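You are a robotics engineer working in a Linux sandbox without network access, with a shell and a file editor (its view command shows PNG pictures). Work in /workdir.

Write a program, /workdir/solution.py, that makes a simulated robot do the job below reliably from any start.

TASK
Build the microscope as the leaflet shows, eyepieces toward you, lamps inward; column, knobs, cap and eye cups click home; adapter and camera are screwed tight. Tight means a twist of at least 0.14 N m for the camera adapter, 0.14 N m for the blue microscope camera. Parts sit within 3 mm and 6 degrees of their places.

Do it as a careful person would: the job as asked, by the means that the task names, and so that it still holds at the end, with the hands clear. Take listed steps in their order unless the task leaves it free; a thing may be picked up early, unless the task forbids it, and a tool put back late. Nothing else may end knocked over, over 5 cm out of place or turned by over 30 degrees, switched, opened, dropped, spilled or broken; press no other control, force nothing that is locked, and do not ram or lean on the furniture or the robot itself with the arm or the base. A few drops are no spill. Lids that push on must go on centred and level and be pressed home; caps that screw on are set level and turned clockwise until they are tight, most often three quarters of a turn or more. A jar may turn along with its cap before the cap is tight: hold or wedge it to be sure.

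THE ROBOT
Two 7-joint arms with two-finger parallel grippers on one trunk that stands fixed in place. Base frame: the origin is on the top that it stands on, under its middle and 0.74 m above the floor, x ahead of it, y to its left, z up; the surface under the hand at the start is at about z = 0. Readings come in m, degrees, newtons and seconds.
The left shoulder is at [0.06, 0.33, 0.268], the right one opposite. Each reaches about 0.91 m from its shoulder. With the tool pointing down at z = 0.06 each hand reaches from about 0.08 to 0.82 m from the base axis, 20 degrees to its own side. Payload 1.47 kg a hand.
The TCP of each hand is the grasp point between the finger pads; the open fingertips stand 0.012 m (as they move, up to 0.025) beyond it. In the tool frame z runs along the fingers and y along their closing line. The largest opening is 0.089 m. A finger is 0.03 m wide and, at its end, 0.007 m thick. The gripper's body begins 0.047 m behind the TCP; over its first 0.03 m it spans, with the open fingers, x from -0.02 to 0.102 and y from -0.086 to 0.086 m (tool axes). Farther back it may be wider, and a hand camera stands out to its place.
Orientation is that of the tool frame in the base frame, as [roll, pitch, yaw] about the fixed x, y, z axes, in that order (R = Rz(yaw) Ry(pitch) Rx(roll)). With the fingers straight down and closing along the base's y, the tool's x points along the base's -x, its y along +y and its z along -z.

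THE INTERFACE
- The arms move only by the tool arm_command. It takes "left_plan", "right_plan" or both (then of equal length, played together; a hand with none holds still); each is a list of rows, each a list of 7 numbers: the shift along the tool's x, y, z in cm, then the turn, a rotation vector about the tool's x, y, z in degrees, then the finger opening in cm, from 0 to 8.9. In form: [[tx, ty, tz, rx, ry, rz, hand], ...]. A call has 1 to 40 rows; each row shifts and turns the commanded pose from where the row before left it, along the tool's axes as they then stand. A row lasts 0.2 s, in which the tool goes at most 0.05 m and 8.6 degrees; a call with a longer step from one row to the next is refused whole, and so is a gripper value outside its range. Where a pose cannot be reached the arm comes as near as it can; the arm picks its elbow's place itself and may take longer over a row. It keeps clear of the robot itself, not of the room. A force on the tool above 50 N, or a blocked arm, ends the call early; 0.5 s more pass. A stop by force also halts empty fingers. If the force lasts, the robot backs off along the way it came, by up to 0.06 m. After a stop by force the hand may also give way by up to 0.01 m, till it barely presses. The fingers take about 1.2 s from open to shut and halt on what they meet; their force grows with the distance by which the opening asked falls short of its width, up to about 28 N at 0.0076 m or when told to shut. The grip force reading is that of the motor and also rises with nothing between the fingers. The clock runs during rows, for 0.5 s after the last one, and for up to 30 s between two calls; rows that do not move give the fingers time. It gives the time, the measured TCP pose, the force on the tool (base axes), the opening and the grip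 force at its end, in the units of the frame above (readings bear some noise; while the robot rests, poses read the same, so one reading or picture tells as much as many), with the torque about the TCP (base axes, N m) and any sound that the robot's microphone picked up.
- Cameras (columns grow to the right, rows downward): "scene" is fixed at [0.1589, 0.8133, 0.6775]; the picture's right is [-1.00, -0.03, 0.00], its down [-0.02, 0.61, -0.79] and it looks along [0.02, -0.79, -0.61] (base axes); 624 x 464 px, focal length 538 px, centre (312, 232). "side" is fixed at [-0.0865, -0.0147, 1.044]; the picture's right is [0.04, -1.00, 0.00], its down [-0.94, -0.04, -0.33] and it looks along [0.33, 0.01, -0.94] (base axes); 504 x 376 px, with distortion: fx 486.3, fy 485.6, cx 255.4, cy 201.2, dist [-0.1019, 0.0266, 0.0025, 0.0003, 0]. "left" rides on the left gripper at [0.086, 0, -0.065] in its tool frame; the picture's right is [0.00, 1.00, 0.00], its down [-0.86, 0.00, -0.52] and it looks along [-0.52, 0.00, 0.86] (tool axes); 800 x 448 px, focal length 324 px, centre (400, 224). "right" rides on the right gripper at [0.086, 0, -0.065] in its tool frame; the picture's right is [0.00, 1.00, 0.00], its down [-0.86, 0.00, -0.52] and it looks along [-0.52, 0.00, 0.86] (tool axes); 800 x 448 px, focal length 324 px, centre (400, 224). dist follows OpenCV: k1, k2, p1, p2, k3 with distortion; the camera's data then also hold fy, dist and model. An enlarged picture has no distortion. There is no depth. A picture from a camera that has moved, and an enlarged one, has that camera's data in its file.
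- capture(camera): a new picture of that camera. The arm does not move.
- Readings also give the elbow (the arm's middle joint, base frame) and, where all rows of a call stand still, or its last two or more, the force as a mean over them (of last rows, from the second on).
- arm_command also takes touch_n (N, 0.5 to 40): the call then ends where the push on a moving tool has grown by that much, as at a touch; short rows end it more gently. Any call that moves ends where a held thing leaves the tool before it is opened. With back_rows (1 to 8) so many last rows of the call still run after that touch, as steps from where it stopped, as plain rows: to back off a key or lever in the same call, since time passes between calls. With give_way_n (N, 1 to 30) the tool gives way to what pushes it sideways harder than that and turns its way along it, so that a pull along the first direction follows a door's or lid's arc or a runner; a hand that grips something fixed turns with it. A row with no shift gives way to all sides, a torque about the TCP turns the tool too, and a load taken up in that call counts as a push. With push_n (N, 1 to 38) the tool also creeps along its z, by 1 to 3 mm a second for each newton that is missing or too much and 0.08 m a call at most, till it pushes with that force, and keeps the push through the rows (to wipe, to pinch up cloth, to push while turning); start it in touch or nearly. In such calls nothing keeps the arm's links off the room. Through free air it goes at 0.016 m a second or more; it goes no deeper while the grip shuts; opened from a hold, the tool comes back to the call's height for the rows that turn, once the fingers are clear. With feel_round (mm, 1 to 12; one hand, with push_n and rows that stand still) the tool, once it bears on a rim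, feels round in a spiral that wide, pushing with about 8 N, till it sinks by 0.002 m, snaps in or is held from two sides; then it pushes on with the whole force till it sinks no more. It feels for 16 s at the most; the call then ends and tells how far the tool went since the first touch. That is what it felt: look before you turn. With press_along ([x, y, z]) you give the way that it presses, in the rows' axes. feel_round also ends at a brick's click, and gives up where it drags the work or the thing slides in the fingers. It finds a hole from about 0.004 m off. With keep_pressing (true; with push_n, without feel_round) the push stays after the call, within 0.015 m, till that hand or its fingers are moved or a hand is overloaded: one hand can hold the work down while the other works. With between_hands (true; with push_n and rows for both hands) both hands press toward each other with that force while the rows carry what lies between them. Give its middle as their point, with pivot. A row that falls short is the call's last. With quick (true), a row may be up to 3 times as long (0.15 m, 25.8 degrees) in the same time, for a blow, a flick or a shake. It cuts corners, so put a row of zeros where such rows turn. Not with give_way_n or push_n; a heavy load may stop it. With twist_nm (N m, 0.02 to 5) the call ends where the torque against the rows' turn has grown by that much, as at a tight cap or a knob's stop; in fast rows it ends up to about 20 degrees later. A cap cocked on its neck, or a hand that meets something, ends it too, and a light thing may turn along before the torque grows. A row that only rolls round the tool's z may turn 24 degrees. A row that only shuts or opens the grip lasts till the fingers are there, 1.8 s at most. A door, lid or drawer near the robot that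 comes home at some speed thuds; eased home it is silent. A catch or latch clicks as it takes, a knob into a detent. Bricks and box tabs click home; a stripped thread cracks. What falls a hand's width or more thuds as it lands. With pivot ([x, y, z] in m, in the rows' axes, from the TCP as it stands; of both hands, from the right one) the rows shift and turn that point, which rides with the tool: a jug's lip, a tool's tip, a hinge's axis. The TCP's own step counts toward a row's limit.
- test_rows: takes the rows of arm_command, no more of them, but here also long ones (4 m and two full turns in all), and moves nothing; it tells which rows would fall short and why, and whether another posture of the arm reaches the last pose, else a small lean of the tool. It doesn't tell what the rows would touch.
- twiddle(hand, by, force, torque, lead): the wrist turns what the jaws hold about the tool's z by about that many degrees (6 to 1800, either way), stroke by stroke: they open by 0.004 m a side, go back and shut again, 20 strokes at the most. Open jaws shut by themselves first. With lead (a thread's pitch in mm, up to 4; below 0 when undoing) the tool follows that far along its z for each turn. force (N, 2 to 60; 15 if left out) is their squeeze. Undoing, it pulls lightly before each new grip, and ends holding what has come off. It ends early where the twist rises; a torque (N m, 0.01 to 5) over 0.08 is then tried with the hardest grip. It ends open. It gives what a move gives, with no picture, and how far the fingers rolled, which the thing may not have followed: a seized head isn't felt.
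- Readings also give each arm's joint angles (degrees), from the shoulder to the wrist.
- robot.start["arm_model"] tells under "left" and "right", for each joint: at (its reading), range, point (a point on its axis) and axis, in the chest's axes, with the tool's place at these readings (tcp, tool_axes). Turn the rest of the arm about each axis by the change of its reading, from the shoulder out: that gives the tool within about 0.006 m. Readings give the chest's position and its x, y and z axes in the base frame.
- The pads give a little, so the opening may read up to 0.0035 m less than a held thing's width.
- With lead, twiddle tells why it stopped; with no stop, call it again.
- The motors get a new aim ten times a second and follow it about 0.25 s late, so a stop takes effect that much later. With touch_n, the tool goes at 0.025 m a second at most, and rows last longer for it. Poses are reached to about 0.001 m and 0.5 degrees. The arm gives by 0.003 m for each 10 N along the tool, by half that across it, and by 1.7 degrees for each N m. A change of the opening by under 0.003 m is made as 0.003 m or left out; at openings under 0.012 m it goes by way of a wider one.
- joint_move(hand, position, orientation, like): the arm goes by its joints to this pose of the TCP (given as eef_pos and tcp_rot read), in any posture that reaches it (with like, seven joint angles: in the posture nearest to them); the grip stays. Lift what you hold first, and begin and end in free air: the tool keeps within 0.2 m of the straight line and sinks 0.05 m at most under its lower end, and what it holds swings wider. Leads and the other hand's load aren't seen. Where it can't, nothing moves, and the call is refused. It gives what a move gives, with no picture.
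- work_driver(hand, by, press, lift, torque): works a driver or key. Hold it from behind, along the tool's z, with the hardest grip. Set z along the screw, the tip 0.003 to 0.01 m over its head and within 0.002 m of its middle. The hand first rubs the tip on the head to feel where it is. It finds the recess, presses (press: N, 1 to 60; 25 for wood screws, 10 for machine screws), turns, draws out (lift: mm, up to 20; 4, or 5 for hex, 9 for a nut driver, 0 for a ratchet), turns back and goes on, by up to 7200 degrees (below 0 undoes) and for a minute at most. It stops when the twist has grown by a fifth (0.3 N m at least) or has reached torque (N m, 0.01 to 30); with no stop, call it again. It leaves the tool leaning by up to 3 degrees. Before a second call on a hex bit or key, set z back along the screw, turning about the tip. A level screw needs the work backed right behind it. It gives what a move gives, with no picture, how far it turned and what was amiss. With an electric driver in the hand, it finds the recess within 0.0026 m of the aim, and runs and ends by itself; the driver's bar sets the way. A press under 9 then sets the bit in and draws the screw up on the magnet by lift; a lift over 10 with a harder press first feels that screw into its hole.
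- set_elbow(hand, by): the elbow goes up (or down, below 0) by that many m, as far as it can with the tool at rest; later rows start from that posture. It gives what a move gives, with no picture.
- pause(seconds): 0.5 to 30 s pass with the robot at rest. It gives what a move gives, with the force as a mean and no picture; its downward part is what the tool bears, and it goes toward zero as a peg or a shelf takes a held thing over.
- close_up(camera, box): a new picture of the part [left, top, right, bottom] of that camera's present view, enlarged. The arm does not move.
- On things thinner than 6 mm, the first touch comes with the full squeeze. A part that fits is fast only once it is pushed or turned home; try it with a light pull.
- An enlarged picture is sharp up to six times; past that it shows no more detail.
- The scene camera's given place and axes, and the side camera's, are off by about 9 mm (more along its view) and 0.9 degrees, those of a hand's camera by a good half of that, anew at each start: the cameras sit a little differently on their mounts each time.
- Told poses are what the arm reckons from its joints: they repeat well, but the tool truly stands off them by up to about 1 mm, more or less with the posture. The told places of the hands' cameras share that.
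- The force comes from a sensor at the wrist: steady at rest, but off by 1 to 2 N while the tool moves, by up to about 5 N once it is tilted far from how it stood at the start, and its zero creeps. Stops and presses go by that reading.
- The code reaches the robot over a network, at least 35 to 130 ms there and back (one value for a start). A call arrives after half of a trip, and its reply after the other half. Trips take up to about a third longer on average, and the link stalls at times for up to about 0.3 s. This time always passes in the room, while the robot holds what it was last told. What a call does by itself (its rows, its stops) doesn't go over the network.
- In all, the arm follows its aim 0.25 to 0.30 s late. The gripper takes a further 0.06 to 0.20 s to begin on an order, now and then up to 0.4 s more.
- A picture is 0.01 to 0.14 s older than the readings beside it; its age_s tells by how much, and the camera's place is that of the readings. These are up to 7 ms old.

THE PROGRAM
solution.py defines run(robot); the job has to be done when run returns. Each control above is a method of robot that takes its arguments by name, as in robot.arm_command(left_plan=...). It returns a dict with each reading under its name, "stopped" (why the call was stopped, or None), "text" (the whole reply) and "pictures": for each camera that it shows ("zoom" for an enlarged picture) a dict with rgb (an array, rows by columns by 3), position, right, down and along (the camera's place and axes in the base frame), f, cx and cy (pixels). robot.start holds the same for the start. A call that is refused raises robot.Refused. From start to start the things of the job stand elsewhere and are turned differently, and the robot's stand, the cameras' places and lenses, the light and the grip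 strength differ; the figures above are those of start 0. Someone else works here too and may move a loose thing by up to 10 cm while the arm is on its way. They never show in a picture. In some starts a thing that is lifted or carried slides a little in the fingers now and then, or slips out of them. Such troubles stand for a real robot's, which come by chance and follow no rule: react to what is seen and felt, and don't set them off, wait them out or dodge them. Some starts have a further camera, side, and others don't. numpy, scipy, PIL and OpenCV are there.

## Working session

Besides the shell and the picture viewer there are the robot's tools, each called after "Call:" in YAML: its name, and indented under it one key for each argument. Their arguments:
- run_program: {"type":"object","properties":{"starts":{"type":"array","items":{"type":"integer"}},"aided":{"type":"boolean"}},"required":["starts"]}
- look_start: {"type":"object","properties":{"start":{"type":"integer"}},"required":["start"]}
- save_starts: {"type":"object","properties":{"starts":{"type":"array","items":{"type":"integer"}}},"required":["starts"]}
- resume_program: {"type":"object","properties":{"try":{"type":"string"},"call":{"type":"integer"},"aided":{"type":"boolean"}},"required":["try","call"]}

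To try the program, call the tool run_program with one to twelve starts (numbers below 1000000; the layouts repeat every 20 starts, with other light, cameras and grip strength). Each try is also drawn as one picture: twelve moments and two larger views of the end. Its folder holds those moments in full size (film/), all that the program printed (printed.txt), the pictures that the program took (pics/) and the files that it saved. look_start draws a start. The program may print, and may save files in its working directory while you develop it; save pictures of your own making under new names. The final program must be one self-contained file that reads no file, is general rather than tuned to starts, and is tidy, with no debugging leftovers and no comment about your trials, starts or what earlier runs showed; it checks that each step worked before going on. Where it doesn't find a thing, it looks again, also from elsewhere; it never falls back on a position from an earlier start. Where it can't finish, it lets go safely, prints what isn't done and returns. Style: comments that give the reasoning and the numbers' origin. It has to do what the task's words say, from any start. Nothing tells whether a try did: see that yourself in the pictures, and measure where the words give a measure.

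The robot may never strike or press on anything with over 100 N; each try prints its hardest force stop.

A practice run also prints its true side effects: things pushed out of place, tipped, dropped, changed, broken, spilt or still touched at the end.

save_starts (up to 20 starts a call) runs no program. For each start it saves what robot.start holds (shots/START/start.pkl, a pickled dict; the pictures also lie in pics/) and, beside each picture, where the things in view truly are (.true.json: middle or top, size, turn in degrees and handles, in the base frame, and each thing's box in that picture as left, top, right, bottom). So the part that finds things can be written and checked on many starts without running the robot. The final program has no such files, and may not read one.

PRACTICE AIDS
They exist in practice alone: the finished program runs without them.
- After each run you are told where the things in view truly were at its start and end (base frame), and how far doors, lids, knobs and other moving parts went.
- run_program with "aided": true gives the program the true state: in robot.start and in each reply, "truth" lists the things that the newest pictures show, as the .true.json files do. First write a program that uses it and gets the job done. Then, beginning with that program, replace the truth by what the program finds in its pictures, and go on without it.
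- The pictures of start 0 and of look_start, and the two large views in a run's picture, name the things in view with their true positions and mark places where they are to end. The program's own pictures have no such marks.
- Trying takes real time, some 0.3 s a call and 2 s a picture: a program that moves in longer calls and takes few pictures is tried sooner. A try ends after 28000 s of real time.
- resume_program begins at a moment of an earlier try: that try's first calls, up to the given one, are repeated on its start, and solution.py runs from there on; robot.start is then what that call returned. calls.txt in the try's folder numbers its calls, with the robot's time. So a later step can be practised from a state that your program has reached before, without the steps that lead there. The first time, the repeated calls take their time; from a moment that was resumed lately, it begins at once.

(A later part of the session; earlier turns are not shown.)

```bash
cd /workdir; wc -l src/*.py; cat src/p1*.py src/p3*.py
```

```text
    85 src/p1_frames.py
   235 src/p2_shapes.py
   163 src/p3_kit.py
   272 src/p4_arm.py
   147 src/p5_vision.py
   146 src/p6_search.py
   284 src/p7_bench.py
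   784 src/p8_job.py
  2116 total
import contextlib
import functools
import itertools
import re

import cv2
import numpy as np
from scipy.spatial.transform import Rotation

# ----------------------------------------------------------------------------------------
# Frames. Lengths are in mm and angles in degrees throughout; a pose is a 4 x 4 matrix.
# ----------------------------------------------------------------------------------------

UP = np.array([0.0, 0.0, 1.0])


def shift(x=0.0, y=0.0, z=0.0):
    pose = np.eye(4)
    pose[:3, 3] = x, y, z
    return pose


def turn(x=0.0, y=0.0, z=0.0):
    """The turn by this rotation vector."""
    pose = np.eye(4)
    pose[:3, :3] = cv2.Rodrigues(np.radians([x, y, z]))[0]
    return pose


def twist(six):
    """A shift followed by a turn, from their six numbers."""
    pose = turn(*six[3:])
    pose[:3, 3] = six[:3]
    return pose


def untwist(pose):
    return np.r_[pose[:3, 3], Rotation.from_matrix(pose[:3, :3]).as_rotvec(degrees=True)]


def inv(pose):
    return np.linalg.inv(pose)


def apply(pose, points):
    return np.asarray(points, float) @ pose[:3, :3].T + pose[:3, 3]


def norm(vectors):
    return np.sqrt(np.einsum("...i,...i", vectors, vectors))


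def heading(pose):
    return np.degrees(np.arctan2(pose[1, 0], pose[0, 0]))


def lean(pose):
    """How far the pose's z stands from the vertical."""
    return np.degrees(np.arccos(np.clip(pose[2, 2], -1, 1)))


def wrap(angle, period=360.0):
    return (angle + period / 2) % period - period / 2


def facing_down(yaw=0.0):
    """The tool with its fingers straight down and its camera on the side that yaw points to."""
    return turn(z=yaw) @ turn(x=180)


def points_round(middle, reach):
    return np.asarray(middle, float) + reach * np.array([*np.eye(3), *-np.eye(3)])


class Failure(Exception):
    """A step didn't work. The message says what was seen or felt."""


class NoRoom(Failure):
    """No grasp has room at both ends of a move."""


class DeadEnd(Failure):
    """A failure that no further try would mend."""


# ----------------------------------------------------------------------------------------
# The kit. Sizes were measured from close-ups; how the parts go together is the leaflet's.
# A part's frame has its origin under its axis, z up and x as the built microscope's,
# whose x runs from the stage to the column.
# ----------------------------------------------------------------------------------------

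TRAY = 4.0   # the trays' thickness
X, Y, Z = facing_down(90), facing_down(), turn(x=90)   # tools that close along a part's three axes


class Grasp:
    """A way to take a part: the tool's pose in the part's frame, the width between the pads,
    and how much it is to be avoided."""

    def __init__(self, tool, width, cost):
        self.tool, self.width, self.cost = tool @ shift(z=-fingertip(width)), width, cost


def grasps(yaws, width, tips, pad_x=0, leans=(0,)):
    """The fingertips go down to the height `tips`, and stand pad_x toward the camera's side.
    A leaning finger is raised till its lower corner is where its tip would be."""
    return [Grasp(shift(z=tips + PAD * abs(np.sin(np.radians(tilt)))) @ facing_down(yaw) @ shift(pad_x) @ turn(y=tilt),
                  width, (tilt / 15) ** 2) for yaw in yaws for tilt in leans]


class Kind:
    def __init__(self, name, shapes, grasps=(), waists=(), repeat=360, spins=None, stand=0.0, holder=(), sunk=0,
                 way=(0, 0, 1), sags=0.0, squeezed=0, gentle=8, drops=0, slack=1.8,
                 clicks_at=(), presses=()):
        self.name, self.model, self.grasps = name, Model(*shapes), grasps
        self.waists = waists                    # where it can be pinched from any slant: (closing, width, middle)
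        self.repeat = repeat                    # it is the same again after this turn about z; 0 if round
        self.turns = [turn(z=angle) for angle in range(0, 360, repeat or 30)]
        self.spins = spins or self.turns        # the same, or turns about another axis
        self.stand = TRAY + stand               # its origin's height as it's laid out
        self.holder = Model(*holder) if holder else None
        self.sunk = sunk                        # how deep it stands in its holder
        self.way = np.array(way, float)         # the way out of its seat
        self.sags = sags                        # by how many degrees it hangs forward there
        self.squeezed = squeezed                # what the fingers are told to shut to
        self.gentle = gentle                    # the push, in N, with which it's slid into its seat
        self.drops = drops                      # it's lowered to so far short of home
        self.slack = slack                      # it may be let go, or clicked, so far short of that
        self.clicks_at = clicks_at              # the pushes that are tried to click it
        self.presses = presses                  # how the fingertips can stand on it for that

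    def rests(self, level, tilts=(0, 30, 55, 85, 120, 180), step=45):
        """The ways in which it may lie on a level after a fall, or lean on something there."""
        poses = [turn(y=tilt) @ turn(z=spin) @ shift(*-self.model.middle)
                 for tilt in tilts for spin in range(0, self.repeat if self.repeat and tilt % 180 else 1, step)]
        return [shift(z=level - apply(pose, self.model.skin(5))[:, 2].min()) @ pose for pose in poses]

    def righted(self, pose):
        """Of the poses in which it looks just the same, the most upright one."""
        return min((pose @ spin for spin in self.spins), key=lambda pose: round(lean(pose)))

    @functools.lru_cache
    def pinches(self, up):
        """The ways to take it from above, with the pads' middle or a corner, where `up` is that in its own axes."""
        tools = {}
        for (closing, width, middle), spin, side in itertools.product(self.waists, self.spins, (0, 180)):
            for tilt in range(0, 360, 15):
                tool = spin @ shift(*middle) @ closing @ turn(z=side) @ turn(y=tilt)
                if tool[:3, 2] @ up < -0.37 and abs(tool[:3, 1] @ up) < 0.2:   # it leans by 68 degrees at most
                    tools[tuple(tool.round(2).flat)] = tool, width
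        pinches = []
        for tool, width in tools.values():
            pads = fingers(width).skin(4)
            for aside, deep in ((0, 12), *itertools.product((0, 5, -5, 10, -10), (6, 3))):
                grasp = Grasp(tool @ shift(aside, 0, deep), width, 12 / deep - 1 + abs(aside) / 10)
                if self.model.distance(apply(grasp.tool, pads)).min() > -0.5:   # they meet nothing wider
                    pinches.append(grasp)
        return pinches


ANY_WAY = range(0, 360, 30)
LEANS = (0, 16, -16, 24, -24)

BASE = Kind("base", [
    Box((-90, 140), 170, (-24, 0), PALE, edges=False),
    Round(34, (0, 4), edges=False), Rim(34, 4), Rim(34, 0), Rim(29.3, 0), Rim(29.3, 2.8),
    Box(36.3, 46.3, (0, 26), DARK, at=shift(113)),
    *[Box(24.5, 18.5, (0, 18), DARK, at=shift(-6, y)) for y in (68, -68)],
    *[Round(7, (0, 10), SHINY, at=shift(38, y)) for y in (34, -34)]], stand=20)

PLATE = Kind("stage plate", [Round(29, (0, 9.3), DARK)],
             grasps(ANY_WAY, 58, 5) + grasps(ANY_WAY, 58, 4.5, 11, (12, 22)) + grasps(ANY_WAY, 58, 4.5, -11, (-12, -22)),
             [(Y, 58, (0, 0, 5))], repeat=0, slack=2.8)

CLIP = Kind("stage clip", [
    Round(3, (0, 9), SHINY), Round(6.5, (9, 24.8), SHINY), Box((-30, -5), 7, (9.6, 10.6), SHINY)],
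    grasps(ANY_WAY, 13, 12.5, leans=LEANS), [(facing_down(yaw), 13, (0, 0, 20)) for yaw in range(0, 180, 15)],
    stand=2, holder=[Round(8, (-2, 9))], sunk=9)

COLUMN = Kind("column", [Box(20, 30, (0, 176.4), SHINY), Rim((17.3, 27), 178)], grasps((0, 180), 30, 138),
              [(Y, 30, (0, 0, 140)), (X, 20, (0, 0, 140))], repeat=180, holder=[Box(34, 44, (0, 26))], sunk=26,
              slack=3.5, clicks_at=(20, 27), presses=grasps(ANY_WAY, 0, 178))

SPACER = Kind("height spacer", [Box(34, 44, (0, 42), DARK), Rim((20.3, 30.3), 42, 1.2)],
              grasps((0, 180), 44, 20, 19, (-26, -30)) + grasps((90, 270), 34, 18, 23, (-26.5, -29, -32)),
              [(Y, 44, (0, 0, 24)), (X, 34, (0, 0, 24)), (Z, 42, (0, 0, 21))], repeat=180)

ARM = Kind("focus arm", [
    Box(38, 54, (0, 44), PALE), Rim((20.3, 30.3), 44, 1.2), Box((-42, -15), 54, (0, 44), PALE, edges=False),
    Box((-86, -38), 30.2, (21.5, 42.3), PALE, corner=3.5, soft=3.5),
    Round(32, (22, 42), PALE, bore=24, at=shift(-113)), Rim(24.1, 42, 1.5, shift(-113)),
    *[Rim(3.4, 0, at=shift(-30, y, 22) @ turn(x=90)) for y in (27, -27)]],
    grasps([180], 54, 22, 35), [(Y, 54, (-28, 0, 30)), (Z, 44, (-28, 0, 22))], sags=0.8)

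CAP = Kind("column cap", [Box(27.3, 37.2, (0, 13.2), DARK)],
           grasps((0, 180), 38, 2.5) + grasps((90, 270), 28, 2.5),
           [(Y, 38, (0, 0, 8)), (X, 28, (0, 0, 8)), (Z, 13, (0, 0, 6.6))],
           repeat=180, slack=4.5, clicks_at=(18, 25, 32), presses=grasps(ANY_WAY, 0, 13.7))

# A knob's origin is the middle of its inner face, and its pin points along -x.
KNOB = Kind("focus knob", [Round(16.7, (0, 17.8), DARK, at=turn(y=90)), Round(2.9, (-10, 0), SHINY, at=turn(y=90))],
            grasps([0], 34, -6, PAD + 1.5), [(Y, 34, (9, 0, 0))], spins=[turn(x=angle) for angle in range(0, 360, 15)],
            stand=17, holder=[Box((-3, 21), 34, (-17, -11))], sunk=10, way=(1, 0, 0), gentle=5, slack=3)

# A lamp shines along -x.
LAMP_HEAD = shift(1.8, 0, 77.2) @ turn(y=55)
LAMP = Kind("spot lamp", [
    Box(12, 18, (0, 35.2), DARK), Round(3.8, (35.2, 68), DARK),
    Round(10, (-26, -6), DARK, at=LAMP_HEAD), Round((10, 6), (-6, 0), DARK, at=LAMP_HEAD)],
    grasps([0], 20, 52, -6), [(Y, 20, (-11, 0, 68)), (X, 12, (0, 0, 31))],
    holder=[Box(20.5, 26.6, (0, 20))], sunk=20)

# Its collar is low, so the fingertips reach 6 mm past it, and it slides that far into its ring when it's let go.
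OBJECTIVE = Kind("objective lens", [Round(23.6, (0, 40), DARK), Round(29, (40, 52), DARK), Rim(20.2, 52, 1.5)],
                 grasps(ANY_WAY, 58, 34), [(Y, 58, (0, 0, 46)), (Z, 52, (0, 0, 26))], repeat=0, gentle=5, drops=7)

TUBES = {side: shift(-50, y, 91.7) @ turn(y=-35) for side, y in (("left", 31), ("right", -31))}   # their mouths
PORT = shift(22, 0, 84)
HEAD = Kind("microscope head", [
    Round(20, (0, 22), DARK), Box((-26.2, 40), 56, (22, 74.2), PALE, corner=11.7, soft=3.2),
    Round(12.8, (-10, 0), DARK, at=PORT), Round(9, (0, 5), SHINY, at=PORT),
    *[shape for at in TUBES.values() for shape in (
        Round(15.4, (-22, 0), DARK, at=at), Rim(11.8, 0, 1.5, at), Round(17, (-47.5, -22), PALE, at=at))]],
    grasps([0], 56, 40, 17), [(Y, 56, (18, 0, 48)), (X, 66, (7, 0, 34))],
    stand=2, holder=[Round(30, (-2, 22))], sunk=22, gentle=6)

ADAPTER = Kind("camera adapter", [Round(15, (0, 25.8), SHINY), Round(9, (25.8, 31.1), GOLD)],
               grasps(ANY_WAY, 30, 6), [(Y, 30, (0, 0, 15)), (Z, 31, (0, 0, 15.5))], repeat=0)

CAMERA = Kind("microscope camera", [
    Round(15.7, (0, 8.1), SHINY), Box(41.4, 41.4, (8.1, 41.5), BLUE, corner=4.7, soft=1.8)],
    grasps((0, 90, 180, 270), 42, 16), [(Y, 42, (0, 0, 25)), (Z, 42, (0, 0, 21))], repeat=90)

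EYEPIECE = Kind("eyepiece", [
    Round(11.6, (0, 21), SHINY), Round(15, (21, 41.8), DARK), Round(12, (41.8, 48), DARK, bore=9),
    Rim(11, 49), Rim(9, 49)],
    grasps(ANY_WAY, 30, 24), [(Y, 30, (0, 0, 35)), (Z, 49, (0, 0, 24))],
    repeat=0, stand=1, holder=[Round(17, (-1, 21))], sunk=22, gentle=5)

CUP = Kind("eye cup", [
    Round(16, (0, 9), DARK, bore=12.5), Round(18, (9, 18), DARK, bore=16), Rim(16.4, 18), Rim(12.6, 14.5)],
    grasps(ANY_WAY, 36, 3, leans=LEANS), [(Y, 36, (0, 0, 12))], repeat=0,
    squeezed=33, gentle=3, slack=3, clicks_at=(13, 19), presses=grasps(ANY_WAY, 27, 18))

# In the order of the search: what is large or plain to tell comes first, and masks its place.
KIT = [BASE, ARM, HEAD, OBJECTIVE, PLATE, COLUMN, CAMERA, SPACER, CAP, ADAPTER,
       LAMP, LAMP, EYEPIECE, EYEPIECE, CUP, CUP, KNOB, KNOB, CLIP, CLIP]
```

```bash
cd /workdir; cat src/p4*.py
```

```text
# ----------------------------------------------------------------------------------------
# The arms.
# ----------------------------------------------------------------------------------------

MAST = shift(-10, 0, 100) @ turn(y=-12)   # it rises from a post between the arms


class Kinematics:
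    """One arm's chain, from the robot's own arm model. It serves to choose postures: left to
    itself the arm lets its elbow drift outward, and nothing keeps that off the walls."""

    def __init__(self, model, chest):
        self.zero = np.array(model["at"], float)
        self.range = np.array(model["range"], float)
        self.points = apply(chest, 1000 * np.array(model["point"]))
        axes = np.array(model["axis"], float) @ chest[:3, :3].T
        self.axes = axes / norm(axes)[:, None]
        tool = shift(*(1000 * np.array(model["tcp"])))
        tool[:3, :3] = Rotation.from_matrix(np.array(model["tool_axes"]).T).as_matrix()
        self.tool = chest @ tool
        self.shoulder = self.points[0]
        self.side = np.sign(self.shoulder[1])
        self.neighbour = np.full((1, 3), np.inf)   # the other arm's bones, as it is parked

    def forward(self, joints):
        """The tool's pose, and a point and the direction of each joint's axis."""
        pose, points, axes = np.eye(4), [], []
        for point, axis, angle in zip(self.points, self.axes, joints - self.zero):
            points.append(apply(pose, point))
            axes.append(pose[:3, :3] @ axis)
            step = turn(*(axis * angle))
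            step[:3, 3] = point - step[:3, :3] @ point
            pose = pose @ step
        return pose @ self.tool, np.array(points), np.array(axes)

    def solve(self, goal, seed):
        """Joint angles for this pose, with the upper arm's roll kept as in seed; or None."""
        joints, free = np.array(seed, float), [0, 1, 3, 4, 5, 6]
        for _ in range(40):
            pose, points, axes = self.forward(joints)
            # A radian counts like 200 mm, about the hand's length.
            error = np.r_[goal[:3, 3] - pose[:3, 3], 200 * np.radians(untwist(goal @ inv(pose))[3:])]
            if norm(error) < 0.2:
                joints = np.where(self.range[:, 0] < -170, wrap(joints), joints)
                inside = (joints > self.range[:, 0] + 1) & (joints < self.range[:, 1] - 1)
                return joints if inside.all() else None
            rates = np.vstack([np.cross(axes, pose[:3, 3] - points).T, 200 * axes.T])[:, free]
            step = np.degrees(np.linalg.solve(rates.T @ rates + 25 * np.eye(6), rates.T @ error))
            joints[free] += step * min(1, 25 / np.abs(step).max())
        return None

    def bones(self, joints):
        """Points along the middle of the arm, from its foot to the hand's palm and toward its camera."""
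        pose, points, _ = self.forward(joints)
        corners = [self.shoulder * (1, 1, 0), *points[[1, 3, 5, 6]], *apply(pose, [(0, 0, -60), (45, 0, -75)])]
        return np.vstack([np.linspace(a, b, 8) for a, b in zip(corners, corners[1:])])

    def stroke(self, joints):
        """How far the last joint can still turn the tool clockwise."""
        return self.range[6, 1] - joints[6] * np.sign(self.axes[6] @ self.tool[:3, 2])

    def overreach(self, joints):
        """How far the arm goes beyond the room that it has: toward the mast between the arms, or
        toward the wall close by on the right. The forearm sticks out 100 mm along the elbow's axis."""
        _, points, axes = self.forward(joints)
        to_mast = 125 - norm(apply(inv(MAST), self.bones(joints))[:, :2]).min()
        to_wall = self.shoulder[1] - points[3, 1] + 100 * (abs(axes[3, 1]) - 1)
        return max(to_mast, to_wall if self.side < 0 else to_mast)

    def strain(self, joints):
        """How ill a posture suits: joints near their ends, or links (some 130 mm thick) near
        the other arm or the room."""
        room = np.minimum(joints - self.range[:, 0], self.range[:, 1] - joints)
        too_near = [220 - norm(self.bones(joints)[:, None] - self.neighbour).min(),
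                    200 - norm(self.forward(joints)[1][3, :2]), 3 * (self.overreach(joints) + 5)]
        return (4 * np.sum(np.clip(1 - room / 25, 0, None) ** 2) + np.sum((np.clip(too_near, 0, None) / 15) ** 2)
                + (joints[2] / 60) ** 2)

    def posture(self, goals):
        """The best posture that reaches all of these poses one after the other:
        (its strain, the joint angles at each), or None."""
        reach = goals[0][:2, 3] - self.shoulder[:2]
        bearing = np.degrees(np.arctan2(reach[1], reach[0])) * self.axes[0, 2]
        best = None
        for roll in (0, -20, 20, -40, 40):
            joints = np.array([bearing - roll, -10, roll, 130, 0, 55, 0.0])
            pose, _, axes = self.forward(joints)
            joints[6] = wrap(heading(goals[0]) - heading(pose)) * np.sign(axes[6, 2])
            found = []
            for goal in goals:
                joints = self.solve(goal, joints)
                if joints is None or joints[5] < 5:   # the wrist stays bent the usual way
                    break
                found.append(joints)
            else:
                if np.abs(np.diff(found + found[-1:], axis=0)).max() < 90:
                    strain = max(self.strain(joints) for joints in found)
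                    if best is None or strain < best[0]:
                        best = strain, found
        return best


class Link:
    """The robot, its latest readings, and all that it has heard."""

    def __init__(self, robot):
        self.robot, self.readings, self.sounds = robot, dict(robot.start), []

    def call(self, control, **arguments):
        try:
            reply = getattr(self.robot, control)(**arguments)
        except self.robot.Refused as refusal:
            raise Failure(f"{control} was refused: {refusal}") from None
        self.readings.update(reply)
        self.sounds += re.findall("snap|pop|thud", str(reply.get("heard")))
        return reply


class Hand:
    def __init__(self, link, name):
        self.link, self.name = link, name
        chest = shift(*(1000 * np.array(link.readings["chest position"])))
        chest[:3, :3] = np.array(link.readings["chest axes"]).T
        self.chain = Kinematics(link.readings["arm_model"][name], chest)
        picture = link.readings["pictures"][name]
        self.focal, self.half = picture["f"], np.array([picture["cx"], picture["cy"]])
        self.opening = WIDE_OPEN     # what the fingers were last told
        self.mount = MOUNT           # its camera in the tool frame, till that is measured
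        self.zoom = 1.0              # the true focal length over the told one, likewise
        self.offsets = [np.zeros(3)]   # by how much its readings stood off its camera's
        self.part, self.hold = None, None   # what it holds, and that part's pose in the tool frame
        self.slipped = False         # whether that part may be gone
        self.steadying = False       # whether it has hold of the column
        self.idle = None             # the force that it read before it took hold there
        self.way_out = []            # the poses that lead back out of a narrow place
        self.white = None            # the table's colour in its camera

    def reading(self, key):
        return np.array(self.link.readings[f"{self.name}_{key}"], float)

    @property
    def pose(self):
        pose = shift(*(1000 * self.reading("eef_pos") - np.median(self.offsets[-9:], axis=0)))
        pose[:3, :3] = Rotation.from_euler("xyz", self.reading("tcp_rot"), degrees=True).as_matrix()
        return pose

    @property
    def width(self):
        return 1000 * float(self.reading("gripper_width"))

    @property
    def joints(self):
        return self.reading("joint angles")

    @property
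    def force(self):
        return self.reading("contact_force")

    def rows(self, steps):
        return [[*map(float, np.r_[step[:3] / 10, step[3:]]), self.opening / 10] for step in np.array(steps, float)]

    def outcome(self, reply):
        """Why a move was stopped, if it was."""
        stopped = reply["stopped"]
        if self.part and stopped and "left the tool" in stopped:
            self.slipped = True
            raise Failure("it slipped in the fingers")
        return stopped

    def send(self, steps, **options):
        """Plays steps (six numbers each, in the tool's axes). Gives why they were stopped, if they were."""
        rows = self.rows(steps)
        for first in range(0, len(rows), 40):
            stopped = self.outcome(self.link.call("arm_command", **{f"{self.name}_plan": rows[first:first + 40]}, **options))
            if stopped:
                return stopped
        return None

    def nudge(self, way, lengths, **options):
        """Goes along a way given in the base frame, by rows of these lengths."""
        along = self.pose[:3, :3].T @ way
        return self.send([np.r_[along * length, 0, 0, 0] for length in [*lengths, 0, 0]], **options)

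    def rest(self, rows=3, **options):
        return self.send(np.zeros((rows, 6)), **options)

    def press_on(self, way, force, **options):
        return self.rest(push_n=float(force), press_along=(self.pose[:3, :3].T @ way).tolist(), **options)

    def move(self, *goals, stride=30.0, **options):
        """Goes along straight lines through these poses. The steps count from the measured
        pose, so the arm's steady lag behind its aim drops out."""
        steps, pose = [], self.pose
        for goal in goals:
            way = untwist(inv(pose) @ goal)
            count = int(max(norm(way[:3]) / stride, norm(way[3:5]) / 6, norm(way[3:]) / 8)) + 1
            along = [pose @ twist(way * i / count) for i in range(count + 1)]
            steps += [untwist(inv(a) @ b) for a, b in zip(along, along[1:])]
            pose = goal
        return self.send(steps + [np.zeros(6)] * 2, **options)

    def reach(self, *goals, **options):
        """A move through free air that has to arrive."""
        stopped = self.move(*goals, **options)
        if stopped and "left the tool" in stopped:   # so it's told, too, of empty fingers that come off rubber
            stopped = self.move(goals[-1], **options)
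        miss = untwist(inv(goals[-1]) @ self.pose)
        if stopped or norm(miss[:3]) > 8 or norm(miss[3:]) > 4:
            raise Failure(f"the {self.name} hand fell {norm(miss[:3]):.0f} mm short")

    def creep(self, goal, way, calls=5):
        """Comes along a way to a pose close by. The joints stick a little, so a move ends up to
        1 mm off; each of these calls takes up most of what the last one has missed."""
        for left in range(calls, 0, -1):
            miss = goal[:3, 3] - self.pose[:3, 3]
            ahead = miss @ way * way
            if self.nudge(ahead / left + 0.7 * (miss - ahead), [0.5, 0.5], touch_n=4):
                return

    def bear(self, load, idle, give):
        """Leans on something that it has hold of with this force, where that gives by so many mm a newton."""
        for _ in range(8):
            missing = load - (idle - self.force)
            if norm(missing) < 0.3 / give + 0.3:   # the joints stick, and then slip by about 0.5 mm
                return
            self.nudge(missing / norm(missing), [min(1.5, 0.8 * give * norm(missing))])

    def withdraw(self):
        """Goes back out into free air; warily while it holds something, which may have stuck."""
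        if self.steadying:
            self.bear(np.zeros(3), self.idle, 0.22)
            self.grip(self.width + 20)
            self.steadying = False
        while self.way_out:
            self.reach(self.way_out[0], **({"stride": 4, "touch_n": 15} if self.part else {}))
            del self.way_out[0]

    def swing(self, goal, joints):
        """Goes to a pose by the joints. Gives False if the robot refuses that."""
        angles = Rotation.from_matrix(goal[:3, :3]).as_euler("xyz", degrees=True)
        try:
            reply = self.link.call("joint_move", hand=self.name, position=(goal[:3, 3] / 1000).tolist(),
                                   orientation=angles.tolist(), like=joints.tolist())
        except Failure:
            return False
        if self.outcome(reply):
            raise Failure(f"the {self.name} arm was stopped on its way ({reply['stopped']})")
        return True

    def grip(self, opening):
        self.opening = float(np.clip(opening, 0, WIDE_OPEN))
        return self.rest(1)

    def look(self, points=None):
        """A picture; where points are given, one enlarged to the part that holds them."""
        if points is None:
            picture = self.link.call("capture", camera=self.name)["pictures"][self.name]
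        else:
            seen = apply(inv(self.pose @ self.mount), points)
            pixels = np.clip(seen[:, :2] / np.maximum(seen[:, 2:], 1) * self.focal, -self.half, self.half)
            low, high = pixels.min(0), pixels.max(0)
            half = self.half * np.clip(((high - low) / self.half).max() / 2 + 0.05, 1 / 6, 1)   # sharp up to 6 times
            middle = self.half + np.clip((low + high) / 2, half - self.half, self.half - half)
            box = [int(round(side)) for side in (*(middle - half), *(middle + half))]
            picture = self.link.call("close_up", camera=self.name, box=box)["pictures"]["zoom"]
        shot = Shot(picture, self)
        if points is None:
            self.white = shot.brightest()
        shot.white = self.white
        self.offsets.append(1000 * self.reading("eef_pos") - shot.tool[:3, 3])
        return shot
```

```bash
cd /workdir; cat src/p7*.py
```

```text
# ----------------------------------------------------------------------------------------
# The bench: what stands where, as far as it has been seen, and moves that keep clear of it.
# ----------------------------------------------------------------------------------------

TABLE = (Model(Box(1400, 2000, (-50, 0))), np.eye(4))
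POST = (Model(Box((-120, 80), 110, (0, 120)), Round(25, (0, 700), at=MAST)), np.eye(4))
ARM_FOOT = Model(Round(75, (0, 330)))
UNSEEN = (Model(Box((150, 440), 1400, (0, 190))), np.eye(4))   # no part stands higher than the column
LEAFLET = Model(Box((0, 100), 1400, (0, 300), at=turn(y=30)))  # it leans back, 200 mm behind the stage

# High and to the side, where an idle hand leaves the whole bench to the other one.
PARKED = {"left": shift(300, 620, 350) @ facing_down(50), "right": shift(430, -360, 400) @ facing_down(0)}
# Shots straight down from over these spots cover what both hands can reach, each place twice.
SWEEP = np.array([(340, 400), (270, 310), (340, 220), (270, 120), (330, 0), (270, -90), (340, -180), (270, -270)])


def spots_round(pose):
    return np.clip(pose[:2, 3] + np.array([(40, -70), (-40, 0), (40, 70)]), (230, -300), (400, 450))


LEVEL = (3, 3, 0.01, 0.01, 0.01, 2)   # the spread of a thing that can only have slid on the table
SURE = 0.4   # a thing is there if this share of its edges is met; chance meets about a quarter


class Thing:
    def __init__(self, kind):
        self.kind = kind
        self.pose = None      # None while it's lost or in a hand
        self.last = None      # where it was lost
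        self.laid = None      # where it was laid out
        self.source = None    # where it is to be put back, if it can't be fitted
        self.seat = None      # the seat that it has been left in, well or badly
        self.parent = None    # what it has been built on
        self.turned = None    # how it is to be turned in its seat
        self.chances = 0      # how often it may yet miss that, before it's put back

    @property
    def up(self):
        """The way by which a hand comes to it and leaves it."""
        return self.pose[:3, 2] if self.seat else UP

    @property
    def fallen(self):
        return not self.seat and (lean(self.pose) > 10 or abs(self.pose[2, 3] - self.kind.stand) > 10)

    @property
    def grasps(self):
        return self.kind.pinches(tuple(self.pose[2, :3].round(2))) if self.fallen else self.kind.grasps

    def lose(self, last):
        self.pose, self.seat, self.last = None, None, last


class Bench:
    def __init__(self, robot):
        self.link = Link(robot)
        self.hands = [Hand(self.link, name) for name in PARKED]
        self.things = [Thing(kind) for kind in KIT]
        self.base = self.things[0]
        self.fixtures = [UNSEEN, POST] + [(ARM_FOOT, shift(*hand.chain.shoulder[:2])) for hand in self.hands]
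        for hand in self.hands:
            other = self.other(hand)
            hand.chain.neighbour = other.chain.bones(other.chain.posture([PARKED[other.name]])[1][0])

    def other(self, hand):
        return self.hands[hand is self.hands[0]]

    def bodies(self, but=None):
        return self.fixtures + [(thing.kind.model, thing.pose) for thing in self.things
                                if thing.pose is not None and thing is not but]

    def place(self, thing, pose):
        """Notes where a thing is now. What is built on it has gone along."""
        for child in self.things:
            if child.parent is thing:
                self.place(child, pose @ inv(thing.pose) @ child.pose)
        thing.pose = pose

    # --- Moving about ---

    def bulk(self, hand):
        """Points all over the hand and what it holds, in the tool frame."""
        load = [apply(hand.hold, hand.part.kind.model.skin(10))] if hand.part else []
        return np.vstack([fingers(hand.width).skin(12), palm(hand.width).skin(20), *load])

    def obstacles(self, hand):
        other = self.other(hand)
        return self.bodies() + [TABLE, (palm(other.width), other.pose), (fingers(other.width), other.pose)]

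    def room_at(self, hand, pose, beside=()):
        return clearance(apply(pose, self.bulk(hand)), [*self.obstacles(hand), *beside], 40)

    def routes(self, hand, goal, joints, margin):
        """Yields free ways to a pose, the shortest first: (how far to rise, swings, how far to sink).
        A swing goes by the joints, so it's followed here in steps of 4 degrees."""
        chain, other, bulk, start = hand.chain, self.other(hand), self.bulk(hand), hand.pose
        bodies, bones = self.obstacles(hand), other.chain.bones(other.joints)
        apart = min(140 + margin, *[norm(chain.bones(end)[:, None] - bones).min() - 10 for end in (hand.joints, joints)])
        beyond = max(3, chain.overreach(hand.joints) + 1)

        def free(first, last):
            ends = [chain.forward(angles)[0][:3, 3] for angles in (first, last)]
            for share in np.linspace(0, 1, int(np.abs(last - first).max() / 4) + 3):
                angles = first + share * (last - first)
                pose = chain.forward(angles)[0]
                # The robot refuses a swing that strays 200 mm from the straight line or sinks 50 mm.
                if (norm(pose[:3, 3] - ends[0] - share * (ends[1] - ends[0])) > 160
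                        or pose[2, 3] < min(ends[0][2], ends[1][2]) - 35
                        or norm(chain.bones(angles)[:, None] - bones).min() < apart or chain.overreach(angles) > beyond
                        or clearance(apply(pose, bulk), bodies, margin) < margin):
                    return False
            return True

        def stops_over(pose, seed):
            stops = {rise: chain.solve(shift(z=rise) @ pose, seed) for rise in range(0, 360, 40)}
            return {rise: angles for rise, angles in stops.items() if angles is not None and free(angles, angles)}

        def effort(route):
            rise, bow, sink = route
            return rise + sink + 40 * (rise > 0) + 40 * (sink > 0) + (80 + sum(bow) if bow else 0)

        firsts, lasts = stops_over(start, hand.joints), stops_over(goal, joints)
        bows = (None, (0, 0), (0, 80), (100, 40), (0, 160))   # a stop halfway, so far ahead and up
        for rise, bow, sink in sorted(itertools.product(firsts, bows, lasts), key=effort):
            swings = [(shift(z=sink) @ goal, lasts[sink])]
            if bow:
                halfway = (firsts[rise] + lasts[sink]) / 2
                pose = chain.forward(halfway)[0]
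                pose[:3, 3] = (start[:3, 3] + goal[:3, 3]) / 2 + (bow[0], 0, 0)
                pose[2, 3] = max(start[2, 3] + rise, goal[2, 3] + sink) + bow[1]
                swings.insert(0, (pose, chain.solve(pose, halfway)))
            stops = [firsts[rise]] + [angles for _, angles in swings]
            if stops[1] is not None and all(map(free, stops, stops[1:])):
                yield rise, swings, sink

    def travel(self, hand, goal, *onward):
        """Takes the hand to a pose, in a posture from which it can go on through the onward ones."""
        hand.withdraw()
        posture = hand.chain.posture([goal, *onward])
        if posture is None:
            raise Failure(f"the {hand.name} hand can't reach there")
        # The robot may refuse a route that looks free here. Then a longer one is tried, or a narrower.
        for margin, passed in ((22, 0), (22, 2), (22, 5), (8, 0), (8, 3)):
            for rise, swings, sink in itertools.islice(self.routes(hand, goal, posture[1][0], margin), passed, passed + 1):
                if rise:
                    hand.reach(shift(z=rise) @ hand.pose)
                if all(hand.swing(*swing) for swing in swings):
                    if sink:
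                        hand.reach(goal)
                    return
        raise Failure(f"no free way for the {hand.name} hand")

    def park(self, hand):
        if norm(hand.pose[:3, 3] - PARKED[hand.name][:3, 3]) > 10:
            self.travel(hand, PARKED[hand.name])

    # --- Finding things ---

    def sweep(self, spots, area=None):
        """Shots straight down over these spots, from as low as the hand can pass there.
        They are wide, or else enlarged to the points of an area."""
        shots = []
        for x, y in spots:
            holding = [hand for hand in self.hands if hand.part]
            hand = holding[0] if holding else self.hands[int(y < 60)]
            hand.withdraw()
            self.park(self.other(hand))
            if not holding and hand.opening < WIDE_OPEN:   # shut fingers hide the middle of the picture
                hand.grip(WIDE_OPEN)
            for height, yaw in itertools.product((380, 440, 500), (90, 45, 0, -45)):
                pose = shift(x, y, height) @ facing_down(yaw * hand.chain.side - 90) @ inv(MOUNT)
                posture = hand.chain.posture([pose])
                if posture and posture[0] < 5 and self.room_at(hand, pose) > 30:
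                    self.travel(hand, pose)
                    shots.append(hand.look(area))
                    break
        return shots

    def calibrate(self, hand, wide_shots):
        """Measures where the hand's camera sits, by these shots and more from three sides of the stage."""
        self.park(self.other(hand))
        of_base, of_fingers = [shot for shot in wide_shots if shot.hand is hand], []
        for turned, opening in ((-110, 20), (0, 50), (110, WIDE_OPEN)):
            hand.grip(opening)
            self.travel(hand, shift(*apply(self.base.pose, (30, 0, 225))) @ facing_down(turned - 50 * hand.chain.side))
            of_base.append(hand.look(apply(self.base.pose, BASE.model.skin(20) * 0.7)))
            of_fingers.append(hand.look(apply(hand.pose, finger_edges(opening).outline(np.zeros(3), 5)[0] * 1.2)))
        hand.mount, hand.zoom, met = fine_mount(of_fingers, of_base, self.base.pose)
        if met < 0.5:
            raise Failure(f"the {hand.name} hand's camera couldn't be checked against its fingers")

    def survey(self):
        """Finds the base, checks both cameras on it, and then finds the whole kit."""
        for offset in (0, 40):
            shots = self.sweep(SWEEP + offset)
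            for hand in self.hands:
                hand.mount = rough_mount([shot for shot in shots if shot.hand is hand])
            found = Overview(shots).find(BASE, [])
            if found:
                break
        else:
            raise Failure("the microscope's base isn't to be seen")
        self.base.pose = found[0]
        self.fixtures.append((LEAFLET, shift(self.base.pose[0, 3] + 200)))
        for hand in self.hands[::-1]:
            self.calibrate(hand, shots)
        self.fixtures = [body for body in self.fixtures if body is not UNSEEN]
        self.measure(self.base, shots, self.base.pose, LEVEL)
        self.spot(self.things, shots)
        self.search(self.things, [SWEEP + 40, SWEEP - 40])
        for thing in self.things:
            thing.laid = thing.pose
            if thing.kind.holder:
                self.fixtures.append((thing.kind.holder, thing.pose))

    def spot(self, things, shots, levels=()):
        """Looks in these shots for those of the things that are lost: standing, or fallen on these levels."""
        lost = [thing for thing in things if thing.pose is None]
        view = Overview(shots) if shots else None
        for kind, alike in itertools.groupby(lost if view else (), lambda thing: thing.kind):
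            alike = list(alike)
            others = [body for body in self.bodies() if body[0] is not kind.holder]
            for thing, pose in zip(alike, view.find(kind, others, len(alike), levels)):
                thing.pose = kind.righted(pose)

    def search(self, things, rounds, levels=()):
        """Looks from one set of spots after the other, till none of these things is lost."""
        for spots in rounds:
            if any(thing.pose is None for thing in things):
                self.spot(things, self.sweep(spots), levels)
        lost = [thing.kind.name for thing in things if thing.pose is None]
        if lost:
            raise DeadEnd(f"not to be seen: {', '.join(lost)}")

    def look_round(self, thing, pose):
        """Looks closely at where a thing may have got to from this pose. Gives whether it's there."""
        near_base = norm(pose[:2, 3] - apply(self.base.pose, BASE.model.middle)[:2]) < 200
        shots = self.sweep(spots_round(pose), points_round((*pose[:2, 3], 0), 130))
        self.spot([thing], shots, [TRAY, BASE.stand] if near_base else [TRAY])
        return thing.pose is not None

    def find_again(self, thing):
        """Searches for a thing that isn't where it was: nearby first, and then everywhere."""
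        if not self.look_round(thing, thing.last):
            self.search([thing], [SWEEP, SWEEP + 40], [TRAY, BASE.stand])
            seen, thing.pose = thing.pose, None
            if not self.look_round(thing, seen):   # a wide picture hardly tells which way up it lies
                thing.pose = seen

    def in_view(self, thing, view):
        """The points on a thing's edges, 1.5 mm apart, that show in a view."""
        return apply(thing.pose, view.outline(thing.kind.model, inv(view.camera) @ thing.pose, self.bodies(thing))[0])

    def measure(self, thing, shots, frame, spread):
        """Measures a thing anew, near where it was. Gives False if it should show there and doesn't."""
        if sum(len(self.in_view(thing, shot)) for shot in shots) < 25:
            return True
        # One fit draws it in from some 3 mm or 5 degrees off. Clips and head turn freely in their seats.
        guesses = [np.eye(4), *[shift(*offset) for offset in ((5, 0), (-5, 0), (0, 5), (0, -5))]]
        if thing.kind in (CLIP, HEAD):
            guesses += [thing.pose @ turn(z=angle) @ inv(thing.pose) for angle in (10, -10, 20, -20, 30, -30)]
        best, to_beat = None, SURE
        for guess in guesses:
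            pose, met = refine(thing.kind.model, guess @ thing.pose, shots, guess @ frame, spread, self.bodies(thing))
            if met > to_beat:
                best, to_beat = pose, met + 0.05
            if to_beat > 0.9:
                break
        if best is not None:
            self.place(thing, best)
        return best is not None

    def viewpoint(self, hand, thing, pose, spot, beside):
        """This pose, or one beside it if the fingers or their load hide the thing's edges round this spot."""
        options = []
        for offset in ((0, 0, 0), (0, 50, 0), (0, -50, 0), (-50, 0, 0), (0, 80, 0), (0, -80, 0)):
            tool = shift(*(pose[:3, :3] @ offset)[:2]) @ pose
            posture = hand.chain.posture([tool, pose])
            if not any(offset) or posture and posture[0] < 8 and self.room_at(hand, tool, beside) > 15:
                options.append((np.sum(norm(self.in_view(thing, View(hand, tool)) - spot) < 60), tool))
        most = max(count for count, _ in options)
        return next(tool for count, tool in options if count >= 0.75 * most)
```

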